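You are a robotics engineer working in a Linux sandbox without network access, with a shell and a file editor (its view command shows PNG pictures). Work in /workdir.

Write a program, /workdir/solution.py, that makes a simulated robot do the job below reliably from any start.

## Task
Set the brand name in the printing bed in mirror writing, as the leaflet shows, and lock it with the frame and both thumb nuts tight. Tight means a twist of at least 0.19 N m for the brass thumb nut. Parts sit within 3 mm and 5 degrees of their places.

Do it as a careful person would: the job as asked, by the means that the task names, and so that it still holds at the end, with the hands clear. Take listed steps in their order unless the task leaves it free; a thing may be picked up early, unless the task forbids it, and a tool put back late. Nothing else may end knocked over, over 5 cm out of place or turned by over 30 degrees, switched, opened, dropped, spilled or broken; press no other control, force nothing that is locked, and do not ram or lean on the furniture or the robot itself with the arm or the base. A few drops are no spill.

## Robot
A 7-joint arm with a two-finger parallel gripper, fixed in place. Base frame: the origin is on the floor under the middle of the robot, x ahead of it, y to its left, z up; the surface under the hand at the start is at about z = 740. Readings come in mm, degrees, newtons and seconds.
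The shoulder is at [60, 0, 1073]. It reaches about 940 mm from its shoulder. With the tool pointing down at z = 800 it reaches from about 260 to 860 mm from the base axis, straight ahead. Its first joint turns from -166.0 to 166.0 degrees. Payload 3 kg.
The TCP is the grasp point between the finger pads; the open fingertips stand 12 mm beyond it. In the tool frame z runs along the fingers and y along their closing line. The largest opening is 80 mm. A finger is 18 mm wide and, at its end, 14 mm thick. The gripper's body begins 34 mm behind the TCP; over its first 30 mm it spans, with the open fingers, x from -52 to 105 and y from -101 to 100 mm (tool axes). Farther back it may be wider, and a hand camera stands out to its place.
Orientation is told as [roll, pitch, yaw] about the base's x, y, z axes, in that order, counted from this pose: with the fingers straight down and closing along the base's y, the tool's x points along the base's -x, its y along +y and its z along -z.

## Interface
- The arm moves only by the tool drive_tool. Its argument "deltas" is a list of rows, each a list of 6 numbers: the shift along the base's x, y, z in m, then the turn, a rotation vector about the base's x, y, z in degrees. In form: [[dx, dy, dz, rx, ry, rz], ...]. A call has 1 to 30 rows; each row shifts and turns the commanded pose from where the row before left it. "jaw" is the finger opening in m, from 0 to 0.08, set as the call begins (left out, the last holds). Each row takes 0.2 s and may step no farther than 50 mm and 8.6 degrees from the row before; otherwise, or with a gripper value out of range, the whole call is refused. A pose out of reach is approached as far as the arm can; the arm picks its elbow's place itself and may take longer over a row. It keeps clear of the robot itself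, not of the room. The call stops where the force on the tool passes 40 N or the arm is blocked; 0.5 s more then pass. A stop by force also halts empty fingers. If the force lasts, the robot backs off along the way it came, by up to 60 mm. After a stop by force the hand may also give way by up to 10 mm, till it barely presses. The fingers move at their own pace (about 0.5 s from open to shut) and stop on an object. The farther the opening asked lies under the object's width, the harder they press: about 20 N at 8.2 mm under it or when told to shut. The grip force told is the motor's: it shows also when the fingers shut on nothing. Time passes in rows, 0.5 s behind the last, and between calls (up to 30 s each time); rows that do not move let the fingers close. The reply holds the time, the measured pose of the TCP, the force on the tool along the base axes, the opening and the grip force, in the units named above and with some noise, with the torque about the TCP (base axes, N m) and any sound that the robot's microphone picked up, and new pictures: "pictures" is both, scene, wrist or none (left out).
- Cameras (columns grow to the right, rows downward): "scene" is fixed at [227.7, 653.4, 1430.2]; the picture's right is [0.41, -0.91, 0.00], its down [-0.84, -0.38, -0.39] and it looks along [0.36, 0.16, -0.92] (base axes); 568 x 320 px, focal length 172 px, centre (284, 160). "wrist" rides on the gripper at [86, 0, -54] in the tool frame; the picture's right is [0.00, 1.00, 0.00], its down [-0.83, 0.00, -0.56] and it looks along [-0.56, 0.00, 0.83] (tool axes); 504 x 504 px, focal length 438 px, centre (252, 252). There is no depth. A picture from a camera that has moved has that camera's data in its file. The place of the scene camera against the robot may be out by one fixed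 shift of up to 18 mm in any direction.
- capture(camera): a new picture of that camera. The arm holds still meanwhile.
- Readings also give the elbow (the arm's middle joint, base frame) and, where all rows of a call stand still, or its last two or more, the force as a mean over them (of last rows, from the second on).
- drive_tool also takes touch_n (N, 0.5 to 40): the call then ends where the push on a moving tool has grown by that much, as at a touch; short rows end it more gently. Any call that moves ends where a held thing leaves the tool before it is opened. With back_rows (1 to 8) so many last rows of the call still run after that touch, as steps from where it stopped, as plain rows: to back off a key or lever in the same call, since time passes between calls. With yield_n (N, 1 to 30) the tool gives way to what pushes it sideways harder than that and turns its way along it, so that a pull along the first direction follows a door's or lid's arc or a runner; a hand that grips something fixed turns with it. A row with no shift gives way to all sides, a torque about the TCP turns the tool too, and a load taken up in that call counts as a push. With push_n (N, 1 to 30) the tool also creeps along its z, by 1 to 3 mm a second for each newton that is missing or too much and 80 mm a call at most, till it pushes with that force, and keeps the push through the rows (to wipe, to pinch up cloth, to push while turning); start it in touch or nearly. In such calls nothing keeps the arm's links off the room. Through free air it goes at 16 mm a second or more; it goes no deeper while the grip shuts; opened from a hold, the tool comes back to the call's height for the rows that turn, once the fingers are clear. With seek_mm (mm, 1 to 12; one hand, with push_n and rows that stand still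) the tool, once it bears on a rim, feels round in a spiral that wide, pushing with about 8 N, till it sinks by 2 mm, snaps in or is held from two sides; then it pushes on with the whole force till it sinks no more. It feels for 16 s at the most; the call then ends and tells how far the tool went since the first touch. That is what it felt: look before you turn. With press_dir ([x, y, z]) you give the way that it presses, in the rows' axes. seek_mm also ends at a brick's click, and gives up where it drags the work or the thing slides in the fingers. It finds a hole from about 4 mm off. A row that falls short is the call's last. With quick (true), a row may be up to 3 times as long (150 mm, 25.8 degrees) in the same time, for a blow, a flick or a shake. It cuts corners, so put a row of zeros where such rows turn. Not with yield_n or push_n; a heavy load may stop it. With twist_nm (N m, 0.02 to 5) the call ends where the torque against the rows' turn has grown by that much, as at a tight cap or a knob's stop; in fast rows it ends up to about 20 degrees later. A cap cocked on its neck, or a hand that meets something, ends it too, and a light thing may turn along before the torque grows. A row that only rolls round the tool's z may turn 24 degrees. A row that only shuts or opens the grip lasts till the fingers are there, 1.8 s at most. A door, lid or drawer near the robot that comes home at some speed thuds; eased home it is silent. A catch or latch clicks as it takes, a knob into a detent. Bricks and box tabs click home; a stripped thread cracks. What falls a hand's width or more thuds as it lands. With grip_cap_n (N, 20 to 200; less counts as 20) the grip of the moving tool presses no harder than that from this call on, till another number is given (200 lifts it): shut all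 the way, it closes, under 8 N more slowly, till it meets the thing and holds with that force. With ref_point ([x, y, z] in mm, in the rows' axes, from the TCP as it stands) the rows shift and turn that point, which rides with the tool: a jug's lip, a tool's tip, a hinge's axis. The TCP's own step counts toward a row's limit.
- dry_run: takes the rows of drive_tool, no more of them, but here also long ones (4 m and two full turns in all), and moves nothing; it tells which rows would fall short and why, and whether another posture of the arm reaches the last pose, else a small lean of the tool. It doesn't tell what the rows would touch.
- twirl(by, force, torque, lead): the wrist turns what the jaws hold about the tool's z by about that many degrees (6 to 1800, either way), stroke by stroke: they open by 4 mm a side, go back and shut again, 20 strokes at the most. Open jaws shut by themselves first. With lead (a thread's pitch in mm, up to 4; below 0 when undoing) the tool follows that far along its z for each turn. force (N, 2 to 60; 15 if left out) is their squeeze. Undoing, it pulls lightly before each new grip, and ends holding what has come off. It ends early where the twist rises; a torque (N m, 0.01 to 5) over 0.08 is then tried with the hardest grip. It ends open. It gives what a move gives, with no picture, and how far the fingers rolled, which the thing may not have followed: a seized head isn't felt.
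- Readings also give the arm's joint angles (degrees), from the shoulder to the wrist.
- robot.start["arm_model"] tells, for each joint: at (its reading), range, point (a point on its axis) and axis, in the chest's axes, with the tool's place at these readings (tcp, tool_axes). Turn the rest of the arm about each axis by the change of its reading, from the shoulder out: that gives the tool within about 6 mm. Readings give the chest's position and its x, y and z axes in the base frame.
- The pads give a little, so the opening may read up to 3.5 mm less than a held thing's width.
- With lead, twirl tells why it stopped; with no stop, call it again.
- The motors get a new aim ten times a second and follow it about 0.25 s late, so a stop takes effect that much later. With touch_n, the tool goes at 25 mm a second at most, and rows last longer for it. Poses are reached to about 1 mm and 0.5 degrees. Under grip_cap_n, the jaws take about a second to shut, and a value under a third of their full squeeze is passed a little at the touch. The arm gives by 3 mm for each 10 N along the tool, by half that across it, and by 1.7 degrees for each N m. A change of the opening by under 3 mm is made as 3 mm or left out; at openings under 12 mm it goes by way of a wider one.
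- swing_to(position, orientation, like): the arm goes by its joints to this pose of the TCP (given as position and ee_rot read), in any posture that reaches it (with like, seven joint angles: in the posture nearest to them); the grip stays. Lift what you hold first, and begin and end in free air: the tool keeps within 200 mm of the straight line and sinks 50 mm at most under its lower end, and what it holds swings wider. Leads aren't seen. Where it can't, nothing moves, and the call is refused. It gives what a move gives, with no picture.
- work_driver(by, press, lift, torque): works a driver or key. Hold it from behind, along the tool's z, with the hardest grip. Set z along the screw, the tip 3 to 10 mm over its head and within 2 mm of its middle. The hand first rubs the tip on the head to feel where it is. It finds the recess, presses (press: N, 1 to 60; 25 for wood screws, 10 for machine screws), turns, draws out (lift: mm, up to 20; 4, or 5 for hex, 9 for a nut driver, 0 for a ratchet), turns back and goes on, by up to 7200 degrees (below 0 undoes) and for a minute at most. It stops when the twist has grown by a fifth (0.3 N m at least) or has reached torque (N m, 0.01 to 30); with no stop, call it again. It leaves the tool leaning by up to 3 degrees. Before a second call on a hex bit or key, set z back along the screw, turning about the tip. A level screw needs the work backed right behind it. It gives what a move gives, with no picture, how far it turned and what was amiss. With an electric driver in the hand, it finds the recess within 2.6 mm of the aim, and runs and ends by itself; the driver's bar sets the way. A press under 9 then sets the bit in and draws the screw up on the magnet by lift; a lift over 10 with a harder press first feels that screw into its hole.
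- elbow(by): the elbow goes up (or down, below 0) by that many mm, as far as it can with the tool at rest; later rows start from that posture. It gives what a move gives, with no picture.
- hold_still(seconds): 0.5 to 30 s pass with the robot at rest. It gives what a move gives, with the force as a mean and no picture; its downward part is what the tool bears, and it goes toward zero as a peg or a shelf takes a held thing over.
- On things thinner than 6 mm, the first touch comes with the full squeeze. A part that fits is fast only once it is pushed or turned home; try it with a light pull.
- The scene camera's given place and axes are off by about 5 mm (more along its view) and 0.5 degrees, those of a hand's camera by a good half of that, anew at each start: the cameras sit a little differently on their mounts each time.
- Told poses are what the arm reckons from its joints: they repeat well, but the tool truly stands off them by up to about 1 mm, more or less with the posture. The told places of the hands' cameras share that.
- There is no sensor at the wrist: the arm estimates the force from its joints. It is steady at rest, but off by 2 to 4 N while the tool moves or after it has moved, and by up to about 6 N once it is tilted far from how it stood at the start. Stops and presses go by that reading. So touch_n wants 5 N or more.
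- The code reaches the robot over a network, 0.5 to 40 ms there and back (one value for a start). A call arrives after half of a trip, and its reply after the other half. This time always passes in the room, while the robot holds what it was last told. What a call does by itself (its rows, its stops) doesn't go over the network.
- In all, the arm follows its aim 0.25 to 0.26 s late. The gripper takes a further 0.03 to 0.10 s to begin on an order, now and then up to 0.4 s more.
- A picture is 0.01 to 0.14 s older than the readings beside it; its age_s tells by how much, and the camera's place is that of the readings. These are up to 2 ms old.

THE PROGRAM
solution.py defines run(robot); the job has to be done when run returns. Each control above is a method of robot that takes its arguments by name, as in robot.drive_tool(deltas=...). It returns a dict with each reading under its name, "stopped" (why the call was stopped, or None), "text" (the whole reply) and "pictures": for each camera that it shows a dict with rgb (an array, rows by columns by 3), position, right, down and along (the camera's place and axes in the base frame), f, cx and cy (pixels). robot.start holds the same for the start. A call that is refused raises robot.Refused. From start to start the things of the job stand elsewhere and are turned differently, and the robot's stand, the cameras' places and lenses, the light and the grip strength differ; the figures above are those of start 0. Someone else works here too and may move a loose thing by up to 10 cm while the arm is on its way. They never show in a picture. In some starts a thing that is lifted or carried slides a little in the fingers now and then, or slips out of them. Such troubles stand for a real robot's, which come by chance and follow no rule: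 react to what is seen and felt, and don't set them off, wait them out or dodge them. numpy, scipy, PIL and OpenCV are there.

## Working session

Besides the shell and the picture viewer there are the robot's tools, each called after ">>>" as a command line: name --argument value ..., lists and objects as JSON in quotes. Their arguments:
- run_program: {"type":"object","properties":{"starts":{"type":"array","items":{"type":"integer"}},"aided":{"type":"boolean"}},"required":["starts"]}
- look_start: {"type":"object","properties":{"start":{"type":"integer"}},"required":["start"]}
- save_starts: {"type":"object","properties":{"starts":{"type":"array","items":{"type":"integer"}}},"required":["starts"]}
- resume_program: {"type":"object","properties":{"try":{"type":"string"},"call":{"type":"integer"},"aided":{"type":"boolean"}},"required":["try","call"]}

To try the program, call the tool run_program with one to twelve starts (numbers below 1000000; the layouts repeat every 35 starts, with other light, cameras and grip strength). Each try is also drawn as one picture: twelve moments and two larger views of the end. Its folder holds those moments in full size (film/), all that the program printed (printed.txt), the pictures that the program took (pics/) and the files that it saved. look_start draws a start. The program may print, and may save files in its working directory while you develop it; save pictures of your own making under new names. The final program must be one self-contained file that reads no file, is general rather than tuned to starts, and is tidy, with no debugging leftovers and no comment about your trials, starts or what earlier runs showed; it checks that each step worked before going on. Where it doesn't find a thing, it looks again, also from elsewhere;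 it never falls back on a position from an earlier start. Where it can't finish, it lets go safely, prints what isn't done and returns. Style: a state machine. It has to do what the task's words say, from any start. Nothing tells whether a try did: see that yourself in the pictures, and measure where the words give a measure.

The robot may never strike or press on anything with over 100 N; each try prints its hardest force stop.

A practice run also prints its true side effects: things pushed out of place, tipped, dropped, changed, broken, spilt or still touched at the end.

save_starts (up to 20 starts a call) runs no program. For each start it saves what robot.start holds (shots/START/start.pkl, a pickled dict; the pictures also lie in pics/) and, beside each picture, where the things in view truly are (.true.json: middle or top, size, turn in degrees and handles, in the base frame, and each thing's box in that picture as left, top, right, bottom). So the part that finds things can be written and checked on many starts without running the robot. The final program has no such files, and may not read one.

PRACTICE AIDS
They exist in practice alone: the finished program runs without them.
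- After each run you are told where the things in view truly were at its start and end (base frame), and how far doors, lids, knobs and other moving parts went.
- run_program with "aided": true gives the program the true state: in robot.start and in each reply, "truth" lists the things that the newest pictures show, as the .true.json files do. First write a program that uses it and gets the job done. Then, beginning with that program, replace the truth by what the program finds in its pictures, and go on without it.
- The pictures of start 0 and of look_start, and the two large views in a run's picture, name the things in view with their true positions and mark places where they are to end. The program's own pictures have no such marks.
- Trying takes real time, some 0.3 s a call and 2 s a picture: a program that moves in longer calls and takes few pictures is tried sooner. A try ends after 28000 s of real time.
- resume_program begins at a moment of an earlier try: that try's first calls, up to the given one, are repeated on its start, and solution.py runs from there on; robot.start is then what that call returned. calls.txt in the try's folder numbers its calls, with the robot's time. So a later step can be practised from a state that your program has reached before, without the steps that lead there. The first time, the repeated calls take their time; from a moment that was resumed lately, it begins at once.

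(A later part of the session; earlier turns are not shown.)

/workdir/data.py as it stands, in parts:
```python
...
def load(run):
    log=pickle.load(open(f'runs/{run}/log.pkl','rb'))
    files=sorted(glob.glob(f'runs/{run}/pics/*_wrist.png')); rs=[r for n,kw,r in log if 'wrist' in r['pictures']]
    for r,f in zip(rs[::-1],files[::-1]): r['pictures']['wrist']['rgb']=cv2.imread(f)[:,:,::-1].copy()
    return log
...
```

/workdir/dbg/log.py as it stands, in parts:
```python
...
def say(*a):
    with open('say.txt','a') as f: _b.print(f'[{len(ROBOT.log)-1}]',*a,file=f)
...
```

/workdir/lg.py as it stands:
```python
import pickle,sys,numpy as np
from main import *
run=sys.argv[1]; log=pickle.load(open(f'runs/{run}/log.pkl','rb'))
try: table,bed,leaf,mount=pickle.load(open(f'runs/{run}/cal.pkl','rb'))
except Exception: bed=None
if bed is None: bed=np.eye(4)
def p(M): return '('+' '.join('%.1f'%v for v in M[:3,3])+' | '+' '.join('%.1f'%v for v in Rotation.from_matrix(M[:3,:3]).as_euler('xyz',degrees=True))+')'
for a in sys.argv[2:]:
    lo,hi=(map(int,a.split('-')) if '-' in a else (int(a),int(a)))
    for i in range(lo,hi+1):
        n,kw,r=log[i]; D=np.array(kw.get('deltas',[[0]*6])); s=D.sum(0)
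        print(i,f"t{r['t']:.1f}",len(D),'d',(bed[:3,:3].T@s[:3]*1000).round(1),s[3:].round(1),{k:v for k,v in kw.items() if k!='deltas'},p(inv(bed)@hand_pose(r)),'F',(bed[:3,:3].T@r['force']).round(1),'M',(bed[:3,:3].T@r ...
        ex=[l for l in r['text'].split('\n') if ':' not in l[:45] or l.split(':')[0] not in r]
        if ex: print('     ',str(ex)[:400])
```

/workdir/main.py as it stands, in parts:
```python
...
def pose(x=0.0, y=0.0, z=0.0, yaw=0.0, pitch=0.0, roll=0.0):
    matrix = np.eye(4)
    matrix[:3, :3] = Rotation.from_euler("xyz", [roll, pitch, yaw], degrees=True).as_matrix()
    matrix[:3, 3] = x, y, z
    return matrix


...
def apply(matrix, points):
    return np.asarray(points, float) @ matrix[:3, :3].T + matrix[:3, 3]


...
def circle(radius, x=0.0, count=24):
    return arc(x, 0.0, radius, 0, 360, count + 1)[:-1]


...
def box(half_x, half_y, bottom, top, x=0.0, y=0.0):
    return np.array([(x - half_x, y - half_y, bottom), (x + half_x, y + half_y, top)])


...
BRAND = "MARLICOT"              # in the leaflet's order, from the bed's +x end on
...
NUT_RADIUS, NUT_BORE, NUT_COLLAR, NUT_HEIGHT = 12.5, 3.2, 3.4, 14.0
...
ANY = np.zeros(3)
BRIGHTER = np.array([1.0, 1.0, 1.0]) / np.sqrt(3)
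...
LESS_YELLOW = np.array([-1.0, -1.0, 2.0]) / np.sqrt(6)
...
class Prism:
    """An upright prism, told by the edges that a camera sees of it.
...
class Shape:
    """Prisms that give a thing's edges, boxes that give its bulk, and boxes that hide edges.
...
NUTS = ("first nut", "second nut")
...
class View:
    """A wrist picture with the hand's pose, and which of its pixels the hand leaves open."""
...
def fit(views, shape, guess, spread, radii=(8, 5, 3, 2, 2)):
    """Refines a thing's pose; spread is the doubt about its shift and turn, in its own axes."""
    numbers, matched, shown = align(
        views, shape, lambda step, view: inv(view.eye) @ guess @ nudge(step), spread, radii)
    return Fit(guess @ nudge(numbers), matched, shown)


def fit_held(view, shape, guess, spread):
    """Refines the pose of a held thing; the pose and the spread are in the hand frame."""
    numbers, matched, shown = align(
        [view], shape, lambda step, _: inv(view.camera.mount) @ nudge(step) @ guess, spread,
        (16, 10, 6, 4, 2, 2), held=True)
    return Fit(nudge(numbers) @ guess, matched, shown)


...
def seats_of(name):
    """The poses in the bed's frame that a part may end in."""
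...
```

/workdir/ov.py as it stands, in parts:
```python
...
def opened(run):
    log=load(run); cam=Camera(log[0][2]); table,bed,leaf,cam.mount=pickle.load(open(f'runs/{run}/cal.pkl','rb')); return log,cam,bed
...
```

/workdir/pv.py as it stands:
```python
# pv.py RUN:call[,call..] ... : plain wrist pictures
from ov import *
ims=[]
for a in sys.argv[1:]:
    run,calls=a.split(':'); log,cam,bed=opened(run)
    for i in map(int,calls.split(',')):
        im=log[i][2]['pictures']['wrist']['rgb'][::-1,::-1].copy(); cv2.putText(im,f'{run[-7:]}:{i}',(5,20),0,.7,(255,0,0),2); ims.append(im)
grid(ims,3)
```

```bash
cd /workdir; sed -n '/^\[346\]/,/^\[402\]/p' runs/023_start3/say.txt | cut -c1-240; python3 lg.py 023_start3 387-391 | cut -c1-300; python3 pv.py 023_start3:350,351,355,360,387,356
```

```text
[346] INSPECT first nut t=690
[348]     seated 2 first nut ok (0.1 -0.1 -0.3 | 0.0 0.0 -0.0) m0.98
[348] LOCATE second nut t=698
[350]     at (-242.5 136.7 0.1 | 0.0 0.0 45.2) grasp (-1.8 -3.0 15.1 | 0.0 30.0 -120.0) (25.0, 37.0, 0, False) cost 33 TRUE ([-240.9, 137.8, 6.5], 15, 0)
[350] PICK second nut t=708
[351]   !! Setback the part 'second nut' isn't where it was
[351] RECOVER second nut t=712
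[354] SEARCH second nut t=716
[355]     at (-242.4 137.1 0.1 | 0.0 0.0 45.2) TRUE ([-240.9, 137.8, 6.5], 15, 0)
[355] INSPECT second nut t=722
[357] LOCATE second nut t=729
[359]     at (-242.0 136.6 0.2 | 0.0 0.0 45.2) grasp (-1.8 -3.0 15.1 | 0.0 30.0 -120.0) (25.0, 37.0, 0, False) cost 33 TRUE ([-240.3, 137.7, 6.5], 15, 0)
[359] PICK second nut t=739
[360]   !! Setback the part 'second nut' isn't where it was
[360] RECOVER second nut t=742
[363] SEARCH second nut t=746
[364]     at (-242.0 137.0 0.1 | 0.0 0.0 45.2) TRUE ([-240.3, 137.7, 6.5], 15, 0)
[364] INSPECT second nut t=753
[366] LOCATE second nut t=760
[368]     at (-242.3 136.3 0.2 | 0.0 0.0 45.2) grasp (-0.9 -3.4 15.1 | 0.0 30.0 -105.0) (25.0, 37.0, 0, False) cost 33 TRUE ([-240.7, 137.7, 6.6], 15, 0)
[368] PICK second nut t=769
[369]   !! Setback the part 'second nut' isn't where it was
[369] RECOVER second nut t=773
[372] SEARCH second nut t=777
[373]     at (-241.7 136.7 0.1 | 0.0 0.0 45.2) TRUE ([-240.7, 137.7, 6.6], 15, 0)
[373] INSPECT second nut t=783
[375] LOCATE second nut t=790
[377]     at (-242.1 136.8 0.2 | 0.0 0.0 45.2) grasp (-0.9 -3.4 15.1 | 0.0 30.0 -105.0) (25.0, 37.0, 0, False) cost 33 TRUE ([-240.7, 138.0, 6.6], 15, 0)
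[377] PICK second nut t=800
[378]   !! Setback the part 'second nut' isn't where it was
[378] RECOVER second nut t=804
[381] SEARCH second nut t=808
[382]     at (-241.8 137.5 0.2 | 0.0 0.0 45.2) TRUE ([-240.7, 138.0, 6.6], 15, 0)
[382] INSPECT second nut t=814
[384] LOCATE second nut t=821
[386]     at (-242.2 136.7 0.2 | 0.0 0.0 45.1) grasp (-0.0 -3.5 15.1 | 0.0 30.0 -90.0) (25.0, 37.0, 0, False) cost 33 TRUE ([-240.7, 137.9, 6.6], 15, 0)
[386] PICK second nut t=831
[389]     stop: stopped in row 18: the force on the tool passed its limit at 40 N (the readings are from after the stop); the  [214.8, 836.0, 756.0] [0.1, -1.2, 2.3] 37.4 
[391]     width 24.2 force 29.5 [-0.6, 0.6, -1.1]
[391] SHIFT second nut t=842
[393]     stop: touch [186.2, 757.2, 755.3] [-1.3, -2.1, 1.1] 24.2 
[396]     to (-200.0 60.0 0.2 | 0.0 0.0 -60.0) TRUE ([-200.2, 60.9, 6.6], -90, 0)
[396] INSPECT second nut t=856
[398] LOCATE second nut t=865
[399]     at (-201.0 60.4 0.2 | 0.0 0.0 45.2) grasp (0.0 0.0 14.0 | 0.0 0.0 80.0) (25.0, 37.0, 0, True) cost 0 TRUE ([-200.0, 60.6, 6.6], -90, 0)
[399] PICK second nut t=868
[404]     held (0.6 -0.1 -13.5 | 0.6 -0.0 -90.0) change (0.8 -0.1 -0.1 | -0.0 -0.4 -0.0) m0.99 s1.00
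[404]     width 24.2 force 30.1 [0.8, -0.1, -1.0]
[404] SET second nut t=880
[405]     held (0.7 -0.1 -13.6 | 0.6 0.0 -90.0) change (0.1 -0.0 -0.1 | 0.0 0.1 -0.0) m0.94 s1.00
[405]     bed change (-0.2 -0.2 0.0 | 0.0 0.0 0.1) m1.00 s0.26
[410]     stop: touch [195.5, 663.3, 786.9] [1.0, 1.2, 1.8] 24.2 
[410] TIGHTEN second nut t=888
[415]     stroke False [24.2, 24.2, 24.2, 24.2, 24.2] [-0.01, -0.03, 0.07, 0.01, -0.03] [-0.8, 1.0, 2.6] [196.2, 662.9, 786.1] 30.4
[423]     stroke False [24.0, 24.0, 23.8, 23.8, 23.8] [0.08, 0.08, -0.05, -0.15, 0.08] [-2.0, -0.5, 0.1] [195.3, 662.8, 783.0] 29.4
[431]     stroke False [24.2, 24.2, 24.2, 24.2, 24.2] [-0.1, -0.09, -0.03, -0.03, -0.1] [-3.1, -3.3, 2.2] [194.5, 662.6, 782.7] 29.9
[439]     stroke False [24.2, 24.2, 24.2, 24.2, 24.2] [-0.03, -0.02, -0.04, -0.02, 0.0] [-2.4, -3.5, -0.4] [195.9, 662.9, 783.2] 30.0
[447]     stroke False [24.0, 24.0, 23.8, 23.8, 23.8] [0.02, 0.02, -0.19, -0.12, -0.02] [-3.6, -4.4, 0.7] [195.1, 662.8, 782.3] 28.7
[455]     stroke False [24.0, 24.0, 23.8, 23.8, 23.8] [-0.06, -0.05, -0.1, -0.13, 0.12] [-4.0, -2.5, 2.2] [195.4, 662.7, 783.1] 29.0
[463]     stroke False [24.2, 24.2, 24.0, 24.0, 24.0] [-0.1, -0.12, -0.05, -0.01, 0.04] [-4.3, -4.9, 0.7] [195.4, 662.7, 783.3] 28.9
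[471]     stroke False [24.2, 24.2, 24.2, 24.2, 24.2] [-0.06, -0.04, -0.03, -0.04, 0.03] [-3.8, -4.8, 1.1] [195.2, 662.7, 781.9] 29.1
[479]     stroke False [24.0, 24.0, 23.8, 23.8, 23.8] [-0.02, 0.0, -0.2, -0.18, -0.12] [-2.6, -3.3, 0.7] [195.7, 662.7, 783.0] 28.3
[487]     stroke True [23.8, 23.8, 24.0, 23.8, 24.2] [0.02, 0.01, 0.11, -0.06, 0.17] [2.4, -4.6, 1.2] [198.0, 663.1, 783.6] 30.3
[495]     stroke True [24.2, 24.2, 24.2, 23.8, 24.2] [-0.12, -0.04, 0.08, 0.12, 0.11] [3.9, -2.6, 0.9] [197.0, 662.9, 783.1] 29.0
[503]     stroke True [24.2, 24.2, 24.2, 23.8, 24.0] [-0.11, 0.01, 0.0, 0.05, 0.15] [2.1, -4.5, 1.2] [197.2, 663.2, 782.8] 27.9
[542]     twist 0.10 0.02 0.27 0.26 0.25 0.25 0.10 0.00 0.24 0.27 0.24 0.26 30.3
[545] INSPECT second nut t=1054
[547]     seated 2 second nut ok (0.0 -0.1 -0.2 | 0.0 0.0 0.0) m0.95
[547] WITHDRAW second nut t=1063
387 t834.6 10 d [  22.6  -18.6 -129.5] [ 9.4 -3.1 35.5] {'jaw': 0.037, 'pictures': 'wrist'} (-215.7 109.9 76.1 | 0.1 30.1 -44.8) F [-0.5 -1.5  1.4] M [ 0.06 -0.08 -0.29] w 37.4  
388 t835.4 1 d [-3.2  4.  -8.8] [-0.1  0.   0. ] {} (-218.6 114.2 66.9 | -0.0 30.0 -44.8) F [-1.1 -0.6  0.8] M [ 0.04 -0.11 -0.15] w 37.4  
389 t839.6 18 d [-21.2  21.  -51.8] [ 0. -0.  0.] {'touch_n': 7.0} (-239.1 135.1 15.6 | -0.0 30.0 -44.8) F [ 0.9 -0.8  2.3] M [ 0.07  0.03 -0.06] w 37.4 STOP 
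390 t841.0 1 d [0. 0. 0.] [0. 0. 0.] {'jaw': 0.0} (-239.1 135.1 15.5 | -0.0 30.0 -44.8) F [ 0.5 -1.1  2.1] M [ 0.1   0.03 -0.09] w 24.2  
391 t842.3 4 d [ 0.   0.  56.9] [ 0. -0.  0.] {} (-239.5 135.3 71.7 | -0.0 29.9 -44.8) F [-0.8 -0.  -1.1] M [ 0.12 -0.12 -0.08] w 24.2  
```

View /workdir/v/a.png

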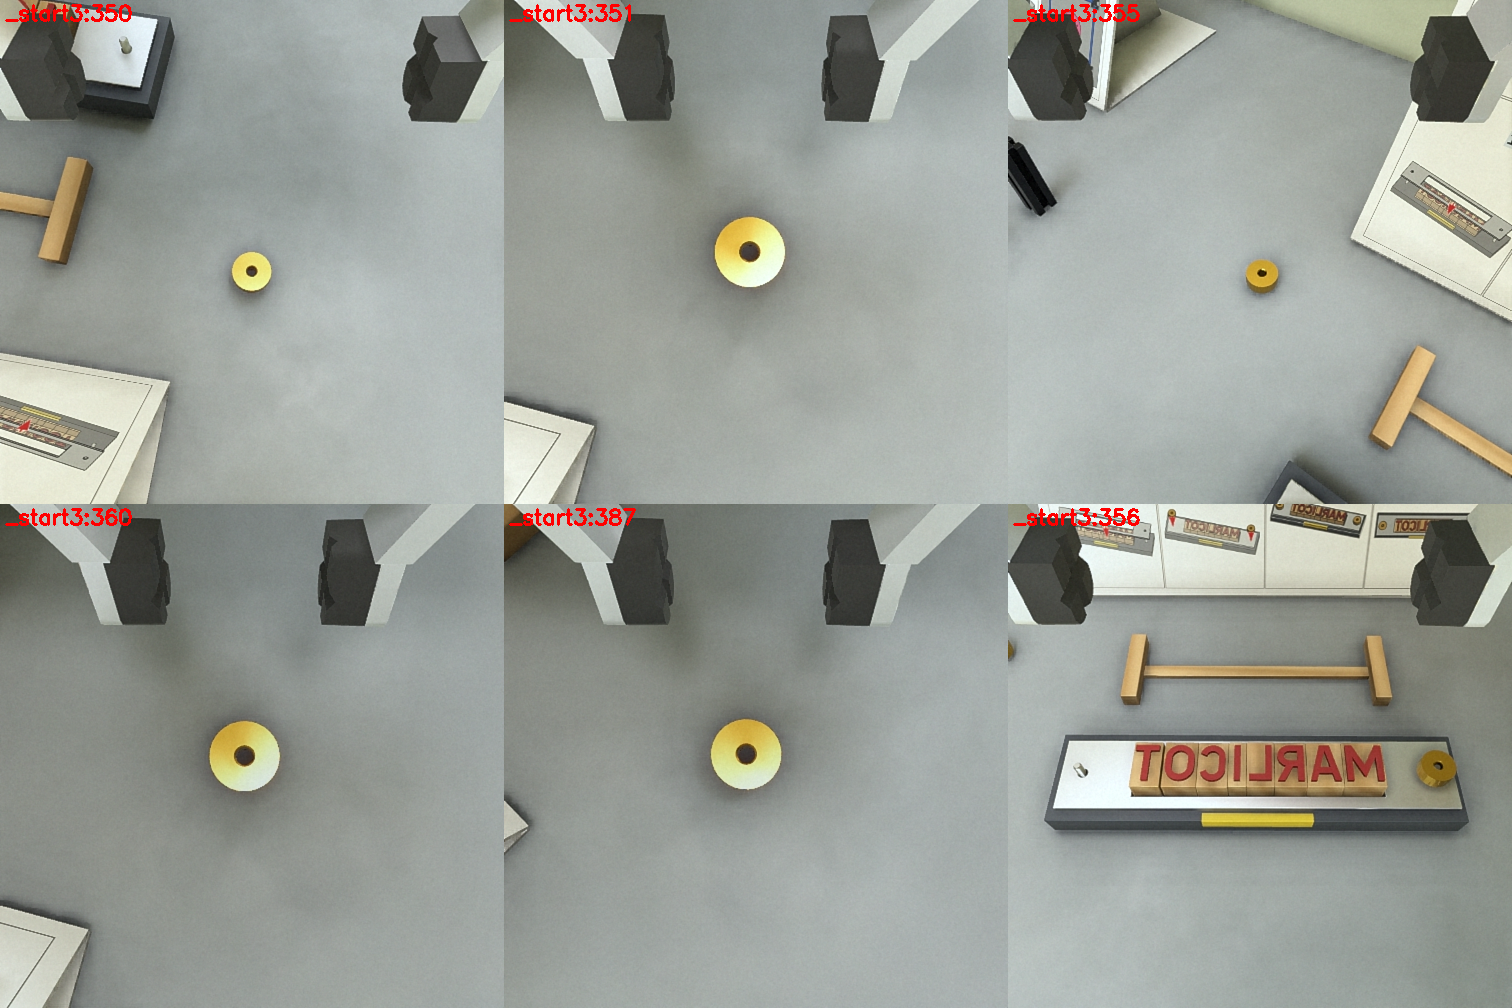

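```bash
cd /workdir && sed -n '/^\[147\]/,/^\[310\]/p' runs/023_start27/say.txt | grep -v "stop: touch" | cut -c1-200; echo; sed -n '/^\[72\]/,/^\[90\]/p' runs/023_start9/say.txt | cut -c1-200; echo;  sed -n '/^\[23\]/,/^\[42\]/p' runs/023_start7/say.txt | cut -c1-200;  echo;  sed -n '/^\[110\]/,/^\[130\]/p' runs/023_start8/say.txt | cut -c1-200
```

```text
(no output)
```

```bash
cd /workdir && cat > sy.py <<'EOF'
import sys,re
run,a,b=sys.argv[1],int(sys.argv[2]),int(sys.argv[3]); on=False
for l in open(f'runs/{run}/say.txt'):
    m=re.match(r'\[(\d+)\]',l)
    if m: on=a<=int(m[1])<=b
    if on and ('stop: touch' not in l or len(sys.argv)>4): print(l.rstrip()[:210])
EOF
python3 sy.py 023_start27 150 310; echo; python3 sy.py 023_start9 72 90 t; echo; python3 sy.py 023_start7 23 42 t; echo; python3 sy.py 023_start8 110 130
```

```text
[150]     seated 2 O ok (0.1 0.2 0.9 | 0.0 0.0 0.3) m0.99
[150] LOCATE T t=340
[151]     at (-341.6 9.2 -0.0 | 0.0 0.0 -42.5) grasp (3.5 0.0 27.1 | 0.0 30.0 0.0) (36.0, 48.0, 0, False) cost 29 TRUE ([-341.5, 9.2, 15.8], -43, 0)
[151] PICK T t=344
[157]     width 35.1 force 36.6 [1.7, 0.2, -0.8]
[157] SHIFT T t=360
[162]     to (-200.0 -80.0 0.0 | 0.0 0.0 -60.0) TRUE ([-200.5, -79.7, 15.8], -60, 0)
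[162] INSPECT T t=372
[165] LOCATE T t=384
[166]     at (-199.7 -79.0 -0.0 | 0.0 0.0 -60.6) grasp (-1.0 0.0 27.0 | 0.0 0.0 180.0) (36.0, 48.0, 0, True) cost 0 TRUE ([-200.1, -79.5, 15.9], -60, 0)
[166] PICK T t=387
[171]     held (-0.8 -0.3 -26.7 | -0.3 0.9 -179.9) change (-0.0 -0.4 0.3 | 0.3 -1.0 0.1) m0.67 s1.00
[171]     width 35.1 force 37.0 [0.4, -0.5, -2.1]
[171] SET T t=398
[172]     held (-0.9 -0.2 -26.6 | -0.5 0.9 -179.7) change (-0.1 -0.0 0.1 | 0.1 -0.1 0.2) m0.65 s1.00
[172]     bed change (-0.1 -0.2 0.0 | 0.0 0.0 -0.1) m0.80 s0.40
[182]     jiggle
[184]     jiggle
[186]     jiggle
[188]   !! Setback the part 'T' didn't go into its seat
[188] RECOVER T t=427
[190] SHIFT T t=430
[195]     to (-80.0 -100.0 0.1 | 0.0 0.0 -0.0) TRUE ([-79.1, -100.3, 15.9], 0, 0)
[195] INSPECT T t=441
[197] LOCATE T t=449
[198]     at (-79.1 -99.6 -0.0 | 0.0 0.0 0.4) grasp (-1.0 0.0 27.0 | 0.0 0.0 180.0) (36.0, 48.0, 0, True) cost 1 TRUE ([-79.1, -100.2, 15.9], 0, 0)
[198] PICK T t=452
[203]     held (-0.4 -0.3 -26.1 | -0.3 1.2 -179.9) change (-0.1 -0.4 0.5 | 0.3 -1.3 0.1) m0.66 s1.00
[203]     width 35.1 force 36.9 [2.0, 0.1, -2.5]
[203] SET T t=464
[204]     held (-0.6 -0.2 -26.2 | -0.5 0.9 -179.6) change (0.0 -0.0 -0.0 | 0.2 0.4 0.3) m0.67 s1.00
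[204]     bed change (-0.1 0.2 0.0 | 0.0 0.0 0.0) m0.84 s0.40
[214] INSPECT T t=478
[216]     seated 2 T ok (0.0 0.5 0.2 | 0.0 0.0 0.2) m0.84
[216] SEARCH frame t=486
[217]     at (-146.7 132.1 12.3 | 1.8 4.8 -170.3) grasp (-119.1 5.2 15.4 | 0.0 -20.0 -90.0) (53.8, 65.8, 7, False) cost 30 TRUE ([-146.8, 132.4, 14.8], -170, 5) ([-8.7, 113.8, 6.8], -3, 0)
[217] PICK frame t=490
[222]     width 53.6 force 36.9 [0.3, -0.7, -3.0]
[222] SHIFT frame t=501
[227]     to (-140.0 -120.0 0.0 | 0.0 0.0 -180.0) TRUE ([-140.1, -121.6, 1.8], -180, 0) ([-7.7, 113.8, 6.8], -3, 0)
[227] INSPECT frame t=515
[229]     seated 2 M ok (0.6 0.5 1.0 | 0.0 0.0 0.1) m0.92
[229]     seated 2 A ok (0.7 0.6 0.6 | 0.0 0.0 0.1) m0.91
[229]     seated 2 R ok (0.9 -0.1 0.7 | 0.0 0.0 0.1) m0.88
[229]     seated 2 L ok (1.1 0.6 0.6 | 0.0 0.0 -0.2) m0.84
[229]     seated 2 I ok (1.2 0.0 0.4 | 0.0 0.0 -0.3) m0.78
[229]     seated 2 C ok (1.1 0.7 0.4 | 0.0 0.0 -0.0) m0.89
[229]     seated 2 O ok (1.1 0.2 0.7 | 0.0 0.0 0.1) m0.97
[229]     seated 2 T ok (-0.1 0.6 -0.1 | 0.0 0.0 0.2) m0.78
[229] LOCATE frame t=521
[230]     at (-140.3 -121.1 0.0 | 0.0 0.0 -179.5) grasp (0.0 0.0 13.0 | 0.0 0.0 0.0) (56.0, 68.0, 4, True) cost 4 TRUE ([-140.2, -121.3, 1.8], -180, 0) ([-7.3, 113.8, 6.8], -3, 0)
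[230] PICK frame t=524
[235]     held (-0.6 -0.4 -12.1 | -0.2 0.2 -0.0) change (-0.0 -0.3 -0.1 | -0.2 0.2 -0.0) m0.89 s0.52
[235]     width 55.1 force 37.2 [0.9, 1.0, -3.3]
[235] SET frame t=536
[236]     stop: stopped in row 9: the held thing left the tool; the commanded pose is now the measured one [684.8, 226.6, 827.1] [0.5, -1.1, -0.5] 0.0
[236]   !! Setback the arm was stopped on its way
[236] RECOVER frame t=539
[239] SEARCH frame t=542
[243]     at (-44.0 -56.5 12.2 | -25.8 0.0 180.0) grasp (-119.1 -5.2 15.4 | 0.0 20.0 -90.0) (53.8, 65.8, 7, False) cost 27 TRUE ([-44.2, -58.2, 13.8], -180, 26) ([-7.3, 113.8, 6.8], -3, 0)
[243] PICK frame t=561
[248]     width 53.6 force 37.1 [0.9, -1.1, -1.4]
[248] SHIFT frame t=574
[253]     to (-40.0 -140.0 0.0 | 0.0 0.0 180.0) TRUE ([-40.2, -139.2, 1.8], -180, 0) ([-7.3, 113.8, 6.8], -3, 0)
[253] INSPECT frame t=586
[255]     seated 2 M ok (0.5 0.4 0.9 | 0.0 0.0 0.1) m0.93
[255]     seated 2 A ok (0.8 0.6 0.7 | 0.0 0.0 0.0) m0.91
[255]     seated 2 R ok (1.0 -0.1 0.8 | 0.0 0.0 0.1) m0.88
[255]     seated 2 L ok (1.2 0.6 0.7 | 0.0 0.0 -0.2) m0.84
[255]     seated 2 I ok (1.2 -0.0 0.4 | 0.0 0.0 0.0) m0.78
[255]     seated 2 C ok (1.1 0.7 0.3 | 0.0 0.0 -0.1) m0.89
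[255]     seated 2 O ok (1.1 0.3 0.7 | 0.0 0.0 0.2) m0.96
[255]     seated 2 T ok (0.0 0.7 0.1 | 0.0 0.0 0.2) m0.84
[255] LOCATE frame t=593
[256]     at (-39.9 -139.5 0.0 | 0.0 0.0 179.9) grasp (-16.0 0.0 13.0 | 0.0 0.0 0.0) (56.0, 68.0, 4, True) cost 1 TRUE ([-40.0, -139.2, 1.8], -180, 0) ([-7.7, 113.8, 6.8], -3, 0)
[256] PICK frame t=596
[261]     stop: stopped in row 7: the held thing left the tool; the commanded pose is now the measured one [568.7, 223.5, 827.9] [0.5, 0.0, -2.5] 0.0
[261]   !! Setback the part 'frame' wasn't lifted
[261] RECOVER frame t=609
[264] SEARCH frame t=611
[268]     at (-38.6 -139.7 0.0 | 0.0 0.0 178.6) TRUE ([-39.0, -139.2, 1.8], 178, 0) ([-7.7, 113.8, 6.8], -3, 0)
[268] INSPECT frame t=630
[270]     seated 2 M ok (0.5 0.4 0.8 | 0.0 0.0 0.2) m0.94
[270]     seated 2 A ok (0.7 0.5 0.6 | 0.0 0.0 0.0) m0.92
[270]     seated 2 R ok (0.9 -0.1 0.7 | 0.0 0.0 0.1) m0.89
[270]     seated 2 L ok (1.1 0.6 0.6 | 0.0 0.0 -0.1) m0.84
[270]     seated 2 I ok (1.1 0.0 0.4 | 0.0 0.0 0.1) m0.78
[270]     seated 2 C ok (1.0 0.7 0.4 | 0.0 0.0 -0.0) m0.88
[270]     seated 2 O ok (1.0 0.4 0.6 | 0.0 0.0 0.1) m0.96
[270]     seated 2 T ok (-0.0 0.7 0.1 | 0.0 0.0 0.2) m0.86
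[270] LOCATE frame t=638
[271]     at (-39.0 -139.6 0.0 | 0.0 0.0 178.6) grasp (-16.0 0.0 13.0 | 0.0 0.0 0.0) (56.0, 68.0, 4, True) cost 1 TRUE ([-39.2, -139.4, 1.8], 178, 0) ([-7.6, 113.7, 6.8], -3, 0)
[271] PICK frame t=641
[276]     held (15.6 -0.4 -12.1 | -0.4 0.1 0.1) change (-0.3 -0.3 0.1 | -0.4 -0.0 0.1) m0.91 s0.54
[276]     width 55.1 force 37.4 [1.5, -0.3, -0.9]
[276] SET frame t=653
[277]     held (16.0 -0.4 -12.2 | -0.2 0.2 0.0) change (0.4 -0.1 -0.1 | 0.1 0.1 -0.0) m0.90 s0.54
[283] INSPECT frame t=666
[285]     seated 2 M ok (0.8 0.5 0.2 | 0.0 0.0 0.1) m0.93
[285]     seated 2 A ok (0.9 0.5 0.2 | 0.0 0.0 -0.0) m0.94
[285]     seated 2 R ok (1.1 -0.0 0.2 | 0.0 0.0 -0.2) m0.99
[285]     seated 2 L ok (1.2 0.6 0.3 | 0.0 0.0 -0.0) m0.86
[285]     seated 2 I ok (1.2 0.0 -0.1 | 0.0 0.0 -0.2) m0.78
[285]     seated 2 C ok (1.1 0.7 0.1 | 0.0 0.0 0.0) m0.93
[285]     seated 2 O ok (1.1 0.4 0.4 | 0.0 0.0 0.1) m0.99
[285]     seated 2 T ok (0.1 0.7 -0.1 | 0.0 0.0 0.1) m0.90
[285]     seated 2 frame ok (0.7 0.4 -0.7 | -0.6 0.1 0.2) m0.95
[285] LOCATE first nut t=674
[286]     at (-244.5 -32.5 0.1 | 0.0 0.0 90.1) grasp (0.0 0.0 14.0 | 0.0 0.0 40.0) (25.0, 37.0, 0, True) cost 0 TRUE ([-244.2, -32.6, 6.9], 62, 0)
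[286] PICK first nut t=677
[290]   !! Setback the part 'first nut' wasn't gripped
[290] RECOVER first nut t=686
[293] SEARCH first nut t=693
[297]     at (-228.8 36.0 0.1 | 0.0 0.0 90.1) TRUE ([-228.3, 36.4, 6.9], 59, 0) ([-535.1, -91.1, 8.9], -90, 0)
[297] INSPECT first nut t=711
[299] LOCATE first nut t=718
[300]     at (-228.6 36.2 0.0 | 0.0 0.0 90.1) grasp (-0.8 -0.5 12.9 | 0.0 -7.5 30.0) (25.0, 37.0, 0, False) cost 27 TRUE ([-228.4, 36.4, 6.9], 59, 0)
[300] PICK first nut t=722
[305]     width 24.1 force 37.1 [1.6, 0.3, -1.7]
[305] SHIFT first nut t=732
[310]     to (-240.0 -20.0 0.1 | 0.0 0.0 100.0) TRUE ([-240.3, -19.6, 6.9], 39, 0)
[310] INSPECT first nut t=742

[73]     seated 2 A ok (0.4 0.3 0.7 | 0.0 0.0 0.2) m0.93
[73] LOCATE R t=172
[74]     at (267.6 55.3 -0.1 | 0.0 0.0 71.9) grasp (-0.1 0.0 27.0 | 0.0 0.0 0.0) (36.0, 48.0, 0, True) cost 15 TRUE ([266.9, 54.4, 15.2], 72, 0)
[74] PICK R t=177
[77]     stop: touch [568.2, 614.1, 784.3] [0.3, 0.3, 0.2] 48.0
[77]   !! Setback the hand met something over the part 'R'
[77] RECOVER R t=184
[80] SEARCH R t=189
[84]     at (223.3 86.5 -0.0 | 0.0 0.0 70.1) TRUE ([223.9, 86.5, 15.2], 70, 0)
[84] INSPECT R t=207
[86] LOCATE R t=216
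[87]     at (224.4 87.3 -0.0 | 0.0 0.0 69.8) grasp (-0.1 0.0 27.0 | 0.0 0.0 180.0) (36.0, 48.0, 0, True) cost 12 TRUE ([223.7, 86.9, 15.2], 70, 0)
[87] PICK R t=220

[25]     loose ['I', 'M', 'C', 'A', 'R', 'T', 'L', 'O', 'first nut', 'second nut', 'frame']
[25] LOCATE M t=65
[26]     at (-193.2 4.6 -0.1 | 0.0 0.0 170.6) grasp (0.0 0.0 27.0 | 0.0 0.0 0.0) (36.0, 48.0, 0, True) cost 4 TRUE ([-193.1, 3.7, 15.5], 170, 0)
[26] PICK M t=73
[30]   !! Setback the part 'M' wasn't gripped
[30] RECOVER M t=82
[33] SEARCH M t=88
[37]     at (-218.6 67.4 -0.1 | 0.0 0.0 166.3) TRUE ([-218.1, 67.7, 15.5], 166, 0)
[37] INSPECT M t=107
[38] LOCATE M t=110
[39]     at (-218.4 68.4 -0.1 | 0.0 0.0 167.1) grasp (0.0 0.0 27.0 | 0.0 0.0 0.0) (36.0, 48.0, 0, True) cost 4 TRUE ([-217.9, 67.8, 15.5], 166, 0)
[39] PICK M t=113

[111] INSPECT I t=254
[113]     seated 2 I ok (0.3 0.7 -0.0 | 0.0 0.0 -0.3) m0.78
[113] LOCATE C t=261
[114]     at (-239.5 174.9 -0.1 | 0.0 0.0 64.3) grasp (-7.8 -3.5 29.5 | 0.0 45.0 -156.0) (36.0, 66.0, 0, False) cost 47 TRUE ([-240.9, 174.3, 16.3], 66, 0)
[114] PICK C t=265
[115]   !! Setback the part 'C' isn't where it was
[115] RECOVER C t=272
[118] SEARCH C t=275
[119]     at (-143.1 155.0 -0.1 | 0.0 0.0 65.0) TRUE ([-144.1, 153.8, 16.3], 65, 0)
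[119] INSPECT C t=281
[121] LOCATE C t=288
[122]     at (-143.4 154.3 -0.1 | 0.0 0.0 64.1) grasp (-2.7 0.0 27.5 | 0.0 -22.5 0.0) (36.0, 48.0, 0, False) cost 26 TRUE ([-144.2, 153.6, 16.3], 65, 0)
[122] PICK C t=291
[127]     width 35.5 force 20.2 [0.2, -0.4, -2.0]
[127] SHIFT C t=302
```

```bash
cd /workdir && python3 lg.py 023_start27 172-188 | grep -v "^   " | cut -c1-220; python3 lg.py 023_start27 204-211 | grep -v "^   "| cut -c1-220; python3 - <<'EOF'
from data import *
for run in sorted(os.path.basename(p) for p in glob.glob('runs/023_*')):
    log=pickle.load(open(f'runs/{run}/log.pkl','rb')); T={}
    for n,kw,r in log:
        for t in r.get('truth',[]): T[t['name']]=t
    if len(log)<200: continue
    b=T['printing bed']; B=pose(*b['centre'],b['yaw'])
    out=[]
    for l in BRAND:
        t=T[f'letter {l.lower()} block']; p=apply(inv(B),t['centre']); out.append('%s %.1f,%.1f'%(l,p[0]-seats_of(l)[0][0,3],p[1]))
    print(run,' | '.join(out))
EOF
```

```text
172 t400.9 14 d [116.2  78.1  -2.6] [-0.9  0.3 60.3] {'pictures': 'wrist'} (-82.5 -0.2 81.6 | -0.3 0.7 179.7) F [-0.3 -0.9 -1.6] M [ 0.07 -0.18 -0.04] w 35.1  
173 t403.7 11 d [ -0.8  -0.2 -31. ] [-0.1 -0.2 -0.1] {'touch_n': 7.0} (-83.9 -0.2 50.9 | -0.3 0.7 179.7) F [ 0.4  0.9 -1.1] M [ 0.07 -0.19  0.13] w 35.1  
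174 t404.4 1 d [ 3.  -0.1 -0.1] [-0.1 -0.1  0.1] {} (-81.6 -0.0 51.1 | -0.4 1.2 179.7) F [-0.6 -0.9 -0.8] M [ 0.17 -0.23  0.03] w 35.1  
175 t405.1 1 d [ 0.4 -0.2 -0.2] [ 0.1 -0.   0.1] {} (-80.7 -1.0 50.5 | -0.4 1.2 179.7) F [-0.1 -0.8 -0.8] M [ 0.17 -0.17  0.01] w 35.1  
176 t405.8 1 d [-0.1  0.3  0.1] [ 0.1 -0.   0.1] {} (-81.1 -0.2 50.2 | -0.6 0.9 -179.9) F [-1.4  0.2 -1.3] M [ 0.   -0.32 -0.02] w 35.1  
177 t406.5 1 d [ 0.1 -0.1  0.2] [-0.   0.1 -0.1] {} (-80.8 -0.2 50.3 | -0.6 0.9 -179.9) F [-0.6 -0.  -1.4] M [ 0.01 -0.2  -0.01] w 35.1  
178 t407.2 1 d [-0.1 -0.1  0.2] [-0.   0.1 -0.1] {} (-80.8 -0.2 51.3 | -0.6 0.9 179.5) F [-0.1 -0.3 -2.8] M [ 0.05 -0.08 -0.1 ] w 35.1  
179 t407.9 1 d [-0.1 -0.1 -0.3] [-0.   0.1  0.2] {} (-80.6 -0.6 50.6 | -0.6 0.9 -179.9) F [ 0.8  0.8 -0.3] M [-0.07 -0.04  0.02] w 35.1  
180 t408.6 1 d [-0.2  0.1  0. ] [-0.   0.1 -0.1] {} (-80.6 -0.6 50.5 | -0.6 0.9 -179.9) F [ 0.7  0.7 -0.5] M [-0.07 -0.04  0.03] w 35.1  
181 t409.4 1 d [-0.2  0.1  0.1] [-0.   0.1 -0.1] {} (-81.1 -0.4 50.6 | -0.3 0.9 179.7) F [ 0.3  1.2 -2. ] M [-0.05 -0.02 -0.02] w 35.1  
182 t411.3 7 d [  0.   0. -15.] [ 0. -0. -0.] {'touch_n': 7.0} (-81.0 -0.5 40.9 | -0.3 0.9 179.7) F [ 0.7 -0.7  0.9] M [ 0.01 -0.11  0.02] w 35.1 STOP 
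183 t415.2 17 d [-0. -0. -0.] [ 0. -0. -0.] {'push_n': 6.0} (-81.5 0.3 40.8 | -0.2 0.8 179.4) F [-0.3  1.4  3.6] M [-0.17 -0.39  0.05] w 35.1  
184 t416.4 3 d [ 0.   0.  -5.1] [0. 0. 0.] {'touch_n': 7.0} (-81.5 0.1 40.8 | -0.1 0.8 179.4) F [-0.1 -0.7  0.5] M [-0.01 -0.32 -0.08] w 35.1 STOP 
185 t420.3 17 d [-0. -0.  0.] [ 0. -0. -0.] {'push_n': 6.0} (-81.5 0.3 40.8 | -0.1 0.7 179.4) F [ 0.3 -0.5  4.9] M [ 0.07 -0.22  0.1 ] w 35.1  
186 t421.6 3 d [ 0.   0.  -5.1] [ 0.  0. -0.] {'touch_n': 7.0} (-81.5 0.2 40.8 | -0.1 0.8 179.4) F [ 0.3 -1.   0.3] M [ 0.03 -0.16  0.13] w 35.1 STOP 
187 t425.5 17 d [-0. -0.  0.] [ 0. -0. -0.] {'push_n': 6.0} (-81.6 0.3 40.8 | -0.2 0.7 179.8) F [1.2 0.  5.6] M [-0.01 -0.06 -0.04] w 35.1  
188 t426.8 3 d [ 0.   0.  -5.1] [ 0.  0. -0.] {'touch_n': 7.0} (-81.6 0.2 40.8 | -0.1 0.7 179.8) F [ 0.9 -1.1  0.5] M [ 0.12 -0.08 -0.04] w 35.1 STOP 
204 t466.3 9 d [-3.1 99.2 -2.3] [-1.3 -0.5  0. ] {'pictures': 'wrist'} (-82.7 -1.0 81.3 | -0.4 1.3 -179.9) F [ 0.5 -0.6 -2.7] M [-0.03 -0.16  0.06] w 35.1  
205 t469.1 11 d [ -0.3   0.4 -31. ] [ 0.4 -0.1 -0.3] {'touch_n': 7.0} (-83.5 -0.3 50.5 | -0.3 0.8 179.6) F [ 0.7  0.4 -1.8] M [ 0.04 -0.11  0.14] w 35.1  
206 t469.8 1 d [ 3.1 -0.  -0.2] [-0.  -0.1  0.1] {} (-79.8 -0.7 50.0 | -0.3 0.8 179.6) F [-1.2  1.7 -0.7] M [ 0.01 -0.34  0.05] w 35.1  
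207 t470.5 1 d [-0.3  0.2  0.1] [-0.  -0.1  0.1] {} (-80.9 -0.5 50.1 | -0.8 0.8 -179.9) F [-0.   1.3 -0.9] M [ 0.04 -0.26  0.02] w 35.1  
208 t471.2 1 d [0.3 0.1 0. ] [-0.   0.2 -0.2] {} (-79.9 -0.3 50.2 | -0.3 0.8 179.6) F [ 0.  0. -2.] M [-0.02 -0.26  0.12] w 35.1  
209 t471.9 1 d [-0.2 -0.  -0. ] [-0.  -0.1  0.1] {} (-79.8 -0.5 50.0 | -0.3 0.8 179.6) F [ 0.   0.  -1.9] M [-0.02 -0.26  0.13] w 35.1  
210 t472.6 1 d [-0.3  0.1  0.1] [-0.  -0.1  0.1] {} (-80.6 -0.2 50.3 | -0.7 1.1 179.9) F [-0.1  1.5 -1.6] M [-0.19 -0.27 -0.06] w 35.1  
211 t474.8 7 d [  0.    0.  -15.1] [ 0. -0. -0.] {'touch_n': 7.0} (-81.0 0.2 38.9 | -0.6 1.1 179.9) F [ 0.1  0.2 -0.4] M [ 0.16 -0.13  0.13] w 35.1 STOP 
023_start19 M -0.4,1.0 | A -0.3,0.0 | R 0.4,0.0 | L 0.1,0.0 | I 0.7,0.0 | C 0.2,0.0 | O 0.7,0.0 | T 0.7,0.0
023_start25 M 0.2,0.6 | A 0.1,0.1 | R 0.0,0.4 | L 0.5,0.0 | I 0.8,0.4 | C 0.7,-0.6 | O 0.8,-0.3 | T 1.2,-0.7
023_start26 M -0.5,1.3 | A -0.6,0.8 | R 0.0,0.4 | L -0.2,0.7 | I 0.1,-0.3 | C 0.0,-1.3 | O 0.1,-1.0 | T -0.2,-0.7
023_start27 M 0.6,0.0 | A 0.7,0.0 | R 1.4,-1.0 | L 1.1,0.0 | I 1.7,0.0 | C 1.2,0.0 | O 1.7,0.0 | T 0.7,0.0
023_start3 M 0.9,-0.0 | A 0.8,-0.0 | R 1.4,0.0 | L 1.2,0.7 | I 0.9,0.7 | C 1.4,0.7 | O 2.2,0.7 | T 1.2,0.7
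023_start30 M 0.2,0.6 | A 0.8,0.8 | R 1.4,0.4 | L 1.2,0.7 | I 1.6,-0.2 | C 0.7,-0.6 | O 0.8,-0.3 | T 1.2,-0.7
023_start33 M 0.2,-0.7 | A 0.1,-0.7 | R 0.0,0.0 | L 0.5,0.0 | I 0.1,0.0 | C 0.7,0.0 | O 0.1,0.0 | T 0.5,0.0
023_start7 M 0.6,-1.0 | A 0.7,-1.0 | R 0.4,-1.0 | L 1.1,-1.0 | I 0.7,-1.0 | C 1.2,-1.0 | O 0.7,-1.0 | T 0.7,0.0
023_start8 M 0.9,0.0 | A 0.8,0.0 | R 1.4,0.0 | L 1.2,0.7 | I 1.6,0.0 | C 2.1,0.0 | O 1.5,0.0 | T 1.2,0.7
023_start9 M 0.6,1.0 | A 0.7,1.0 | R 0.4,0.0 | L 1.1,0.0 | I 0.7,0.0 | C 1.2,1.0 | O 0.7,0.0 | T 0.7,0.0
```

```bash
cd /workdir && python3 lg.py 023_start27 191-192 | cut -c1-200; cat > t_nut.py <<'EOF'
from ov import *
def nut(rim):
    return Shape([Prism(circle(NUT_RADIUS, count=36), NUT_COLLAR, NUT_HEIGHT, 1.0, rim=rim, crease=ANY, base=rim),
             Prism(circle(NUT_BORE, count=16)[::-1], 0, NUT_HEIGHT - 0.5, 0.5, rim=-BRIGHTER, crease=-BRIGHTER)],[box(NUT_RADIUS, NUT_RADIUS, 0, NUT_HEIGHT)])
A,B=nut(LESS_YELLOW),nut(ANY)
for run in sorted(os.path.basename(p) for p in glob.glob('runs/02[23]_*')):
    try: log,cam,bed=opened(run)
    except Exception: continue
    S=pickle.load(open(f'runs/{run}/states.pkl','rb')); out=[]
    for (c,st),v in sorted(S.items()):
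        jv,g,sv=pickle.loads(v)[:3]
        if jv['part'] not in NUTS: continue
        i=next((k for k in range(c+1,len(log)) if 'wrist' in log[k][2]['pictures']),None)
        if i is None: continue
        V=View(log[i][2],cam)
        if st in('pick','locate'): f=[fit([V],s,sv['loose'][jv['part']],(2,2,.1,0,0,0)) for s in (A,B)]
        elif st=='set': f=[fit_held(V,s,jv['held'],(3,.5,3,1,5,1)) for s in (A,B)]
        elif st=='inspect' and jv['part'] in sv['seated']: f=[fit([V],s,sv['bed']@sv['seated'][jv['part']],(1,1,.1,0,0,0)) for s in (A,B)]
        else: continue
        out.append('%s %.2f/%.2f d%.1f'%(st[:2],f[0].matched,f[1].matched,norm(f[0].pose[:3,3]-f[1].pose[:3,3])))
    print(run,' | '.join(out))
EOF
python3 t_nut.py
```

```text
191 t433.4 9 d [   0.8 -100.2   -2. ] [-0.2 -0.4  0.1] {} (-80.2 -100.6 81.6 | -0.6 1.1 179.7) F [ 0.5  0.2 -0.4] M [ 0.02 -0.16  0.16] w 35.1  
192 t437.0 18 d [ -0.3   0.1 -61. ] [0.1 0.1 0.1] {'touch_n': 7.0} (-80.4 -100.1 29.0 | -0.6 1.1 179.7) F [0.8 1.5 0.5] M [-0.07 -0.12  0.22] w 35.1 STOP 
022_start0 lo 0.98/1.00 d0.2 | pi 0.98/0.97 d0.0 | se 0.85/0.96 d1.4 | in 0.77/0.98 d0.3 | lo 0.91/1.00 d0.0 | pi 0.98/0.98 d0.0 | se 0.81/0.93 d1.2 | in 0.80/0.91 d0.1
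022_start19 lo 0.78/1.00 d0.2 | pi 0.96/0.96 d0.0 | se 0.94/0.99 d0.1 | in 0.99/1.00 d0.0 | lo 0.99/1.00 d0.1 | pi 0.98/0.98 d0.0 | se 0.96/0.96 d1.0 | in 0.93/0.95 d0.0
022_start22 lo 0.32/0.53 d0.3 | pi 0.09/0.11 d1.1 | se 0.84/0.98 d0.5 | in 0.00/0.00 d0.0 | in 0.97/0.96 d0.0 | in 1.00/0.98 d0.0 | lo 0.37/0.46 d0.7 | pi 0.12/0.15 d0.6 | lo 0.27/0.56 d1.2 | pi 0.06/0.16 d0.3 | se 0.93/0.93 d0.3 | in 0.00/0.00 d0.1 | in 0.86/0.94 d0.0 | in 0.92/0.92 d0.1
022_start27 
022_start30 lo 0.89/1.00 d0.2 | pi 0.94/0.95 d0.0 | se 0.88/0.89 d0.3 | in 0.99/0.98 d0.1 | lo 0.88/1.00 d0.0 | pi 0.94/0.94 d0.0 | se 0.93/0.93 d1.0 | in 0.94/0.97 d0.0
022_start32 lo 1.00/1.00 d0.1 | pi 0.42/0.68 d0.7 | lo 1.00/1.00 d0.1 | pi 0.41/0.72 d0.7 | lo 1.00/1.00 d0.1 | pi 0.61/0.89 d0.4 | lo 0.93/1.00 d0.0 | pi 0.97/0.98 d0.0 | se 0.94/0.93 d0.9 | in 0.97/0.96 d0.1 | lo 0.96/1.00 d0.0 | pi 0.98/0.98 d0.0 | se 0.95/0.98 d0.8 | in 0.89/0.96 d0.0
022_start33 lo 0.67/1.00 d0.0 | pi 0.84/0.84 d0.1 | se 0.95/0.99 d0.1 | in 1.00/0.98 d0.1 | lo 0.92/1.00 d0.0 | pi 0.96/0.95 d0.0 | lo 0.94/1.00 d0.0 | pi 0.89/0.89 d0.1 | se 0.89/0.96 d0.8 | in 0.92/0.94 d0.0
022_start34 lo 0.80/1.00 d0.2 | pi 0.87/0.87 d0.1 | se 0.91/0.96 d0.9 | in 0.03/0.06 d0.0 | in 1.00/1.00 d0.0 | in 0.98/0.97 d0.0 | lo 0.84/1.00 d0.1 | pi 0.97/0.97 d0.0 | se 0.90/0.96 d1.0 | in 0.83/0.91 d0.1
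022_start4 lo 0.65/1.00 d0.0 | pi 0.95/0.95 d0.0 | se 0.90/0.94 d1.3 | in 0.97/0.95 d0.1 | lo 0.87/0.97 d0.2 | pi 0.97/0.97 d0.0 | lo 0.81/0.98 d0.2 | pi 0.94/0.92 d0.0 | se 0.85/0.91 d1.4 | in 0.77/0.94 d0.0 | in 0.85/0.93 d0.2
022_start6 lo 0.82/1.00 d0.1 | pi 1.00/1.00 d0.0 | se 0.83/0.93 d1.5 | in 0.96/0.99 d0.1 | lo 0.86/1.00 d0.1 | pi 0.81/0.88 d0.0 | se 0.86/0.93 d1.5 | lo 0.81/1.00 d0.0 | pi 1.00/1.00 d0.0 | se 0.85/0.93 d1.4 | in 0.84/0.94 d0.0
022_start8 lo 0.96/1.00 d0.0 | pi 0.98/0.98 d0.0 | se 0.98/0.98 d0.2 | in 1.00/1.00 d0.0
022_start9 lo 0.94/1.00 d0.1 | pi 0.96/0.97 d0.0 | se 0.93/0.93 d0.3 | in 1.00/0.98 d0.1 | lo 0.96/1.00 d0.1 | pi 0.99/0.98 d0.0 | se 0.92/0.93 d0.3 | in 0.96/0.96 d0.0
023_start1 
023_start19 lo 0.65/1.00 d0.0 | pi 0.94/0.95 d0.0 | se 0.94/0.96 d0.6 | in 0.98/0.97 d0.1 | lo 0.98/1.00 d0.2 | pi 0.96/0.96 d0.0 | se 0.94/0.95 d0.9 | in 0.92/0.94 d0.1
023_start2 
023_start25 lo 0.94/1.00 d0.0 | pi 0.95/0.96 d0.0 | se 0.96/0.93 d0.8 | in 0.98/1.00 d0.1 | lo 0.91/1.00 d0.0 | pi 0.97/0.95 d0.0 | lo 0.91/1.00 d0.1 | pi 1.00/0.99 d0.0 | se 0.05/0.09 d1.3 | lo 0.94/1.00 d0.0 | pi 0.98/0.97 d0.0 | se 0.93/0.93 d0.7 | in 0.92/0.94 d0.0
023_start26 lo 0.92/1.00 d0.0 | pi 1.00/1.00 d0.0 | se 0.90/0.94 d1.1 | in 0.98/0.99 d0.0 | lo 0.86/1.00 d0.1 | pi 0.99/0.99 d0.0 | se 0.92/0.97 d1.0 | in 0.89/0.94 d0.0
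023_start27 lo 0.98/1.00 d0.2 | pi 0.96/0.98 d0.0 | lo 1.00/1.00 d0.1 | pi 1.00/0.99 d0.0 | lo 0.97/1.00 d0.1 | pi 0.98/0.98 d0.0 | se 0.96/0.99 d0.8 | in 0.99/0.99 d0.0 | lo 0.96/1.00 d0.0 | pi 0.96/0.97 d0.0 | se 0.95/0.93 d0.6 | in 0.96/0.96 d0.1
023_start3 lo 0.94/1.00 d0.0 | pi 1.00/0.99 d0.0 | se 0.96/0.96 d0.8 | in 0.98/0.97 d0.0 | lo 1.00/1.00 d0.0 | pi 0.45/0.83 d0.3 | lo 1.00/0.98 d0.1 | pi 0.46/0.78 d0.2 | lo 1.00/1.00 d0.0 | pi 0.43/0.77 d0.2 | lo 1.00/0.98 d0.0 | pi 0.47/0.79 d0.2 | lo 1.00/1.00 d0.1 | pi 0.55/0.77 d0.6 | lo 0.94/1.00 d0.0 | pi 0.97/0.98 d0.0 | se 0.94/0.97 d0.8 | in 0.93/0.95 d0.1
023_start30 lo 0.87/1.00 d0.2 | pi 0.93/0.93 d0.1 | se 0.90/0.90 d1.1 | in 0.98/0.98 d0.1 | lo 0.87/1.00 d0.0 | pi 0.98/0.98 d0.0 | se 0.95/0.96 d0.9 | in 0.85/0.93 d0.0
023_start33 lo 0.67/1.00 d0.1 | pi 0.87/0.88 d0.1 | se 0.94/0.95 d0.9 | in 0.94/0.93 d0.0 | lo 0.91/1.00 d0.0 | pi 0.95/0.95 d0.0 | lo 0.93/1.00 d0.0 | pi 0.87/0.87 d0.1 | se 0.93/0.96 d0.9 | in 0.92/0.93 d0.1
023_start7 lo 0.80/1.00 d0.1 | pi 1.00/1.00 d0.0 | se 0.89/0.93 d1.6 | lo 0.80/0.99 d0.0 | pi 0.98/0.98 d0.0 | se 0.86/0.93 d1.6 | in 0.99/0.94 d0.1 | lo 0.82/1.00 d0.2 | pi 0.95/0.95 d0.0 | se 0.87/0.93 d1.1 | in 0.77/0.91 d0.1
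023_start8 lo 0.95/1.00 d0.0 | pi 0.97/0.97 d0.0 | se 0.95/0.98 d0.8 | in 0.99/0.98 d0.1 | lo 0.66/1.00 d0.1 | pi 0.97/0.98 d0.1 | se 0.90/0.92 d0.8 | in 0.92/0.90 d0.1
023_start9 lo 0.93/1.00 d0.0 | pi 0.98/0.98 d0.0 | se 0.93/0.97 d0.6 | in 0.98/0.98 d0.0 | lo 0.97/1.00 d0.0 | pi 1.00/0.99 d0.0 | se 0.91/0.94 d0.5 | in 0.96/0.96 d0.1
```

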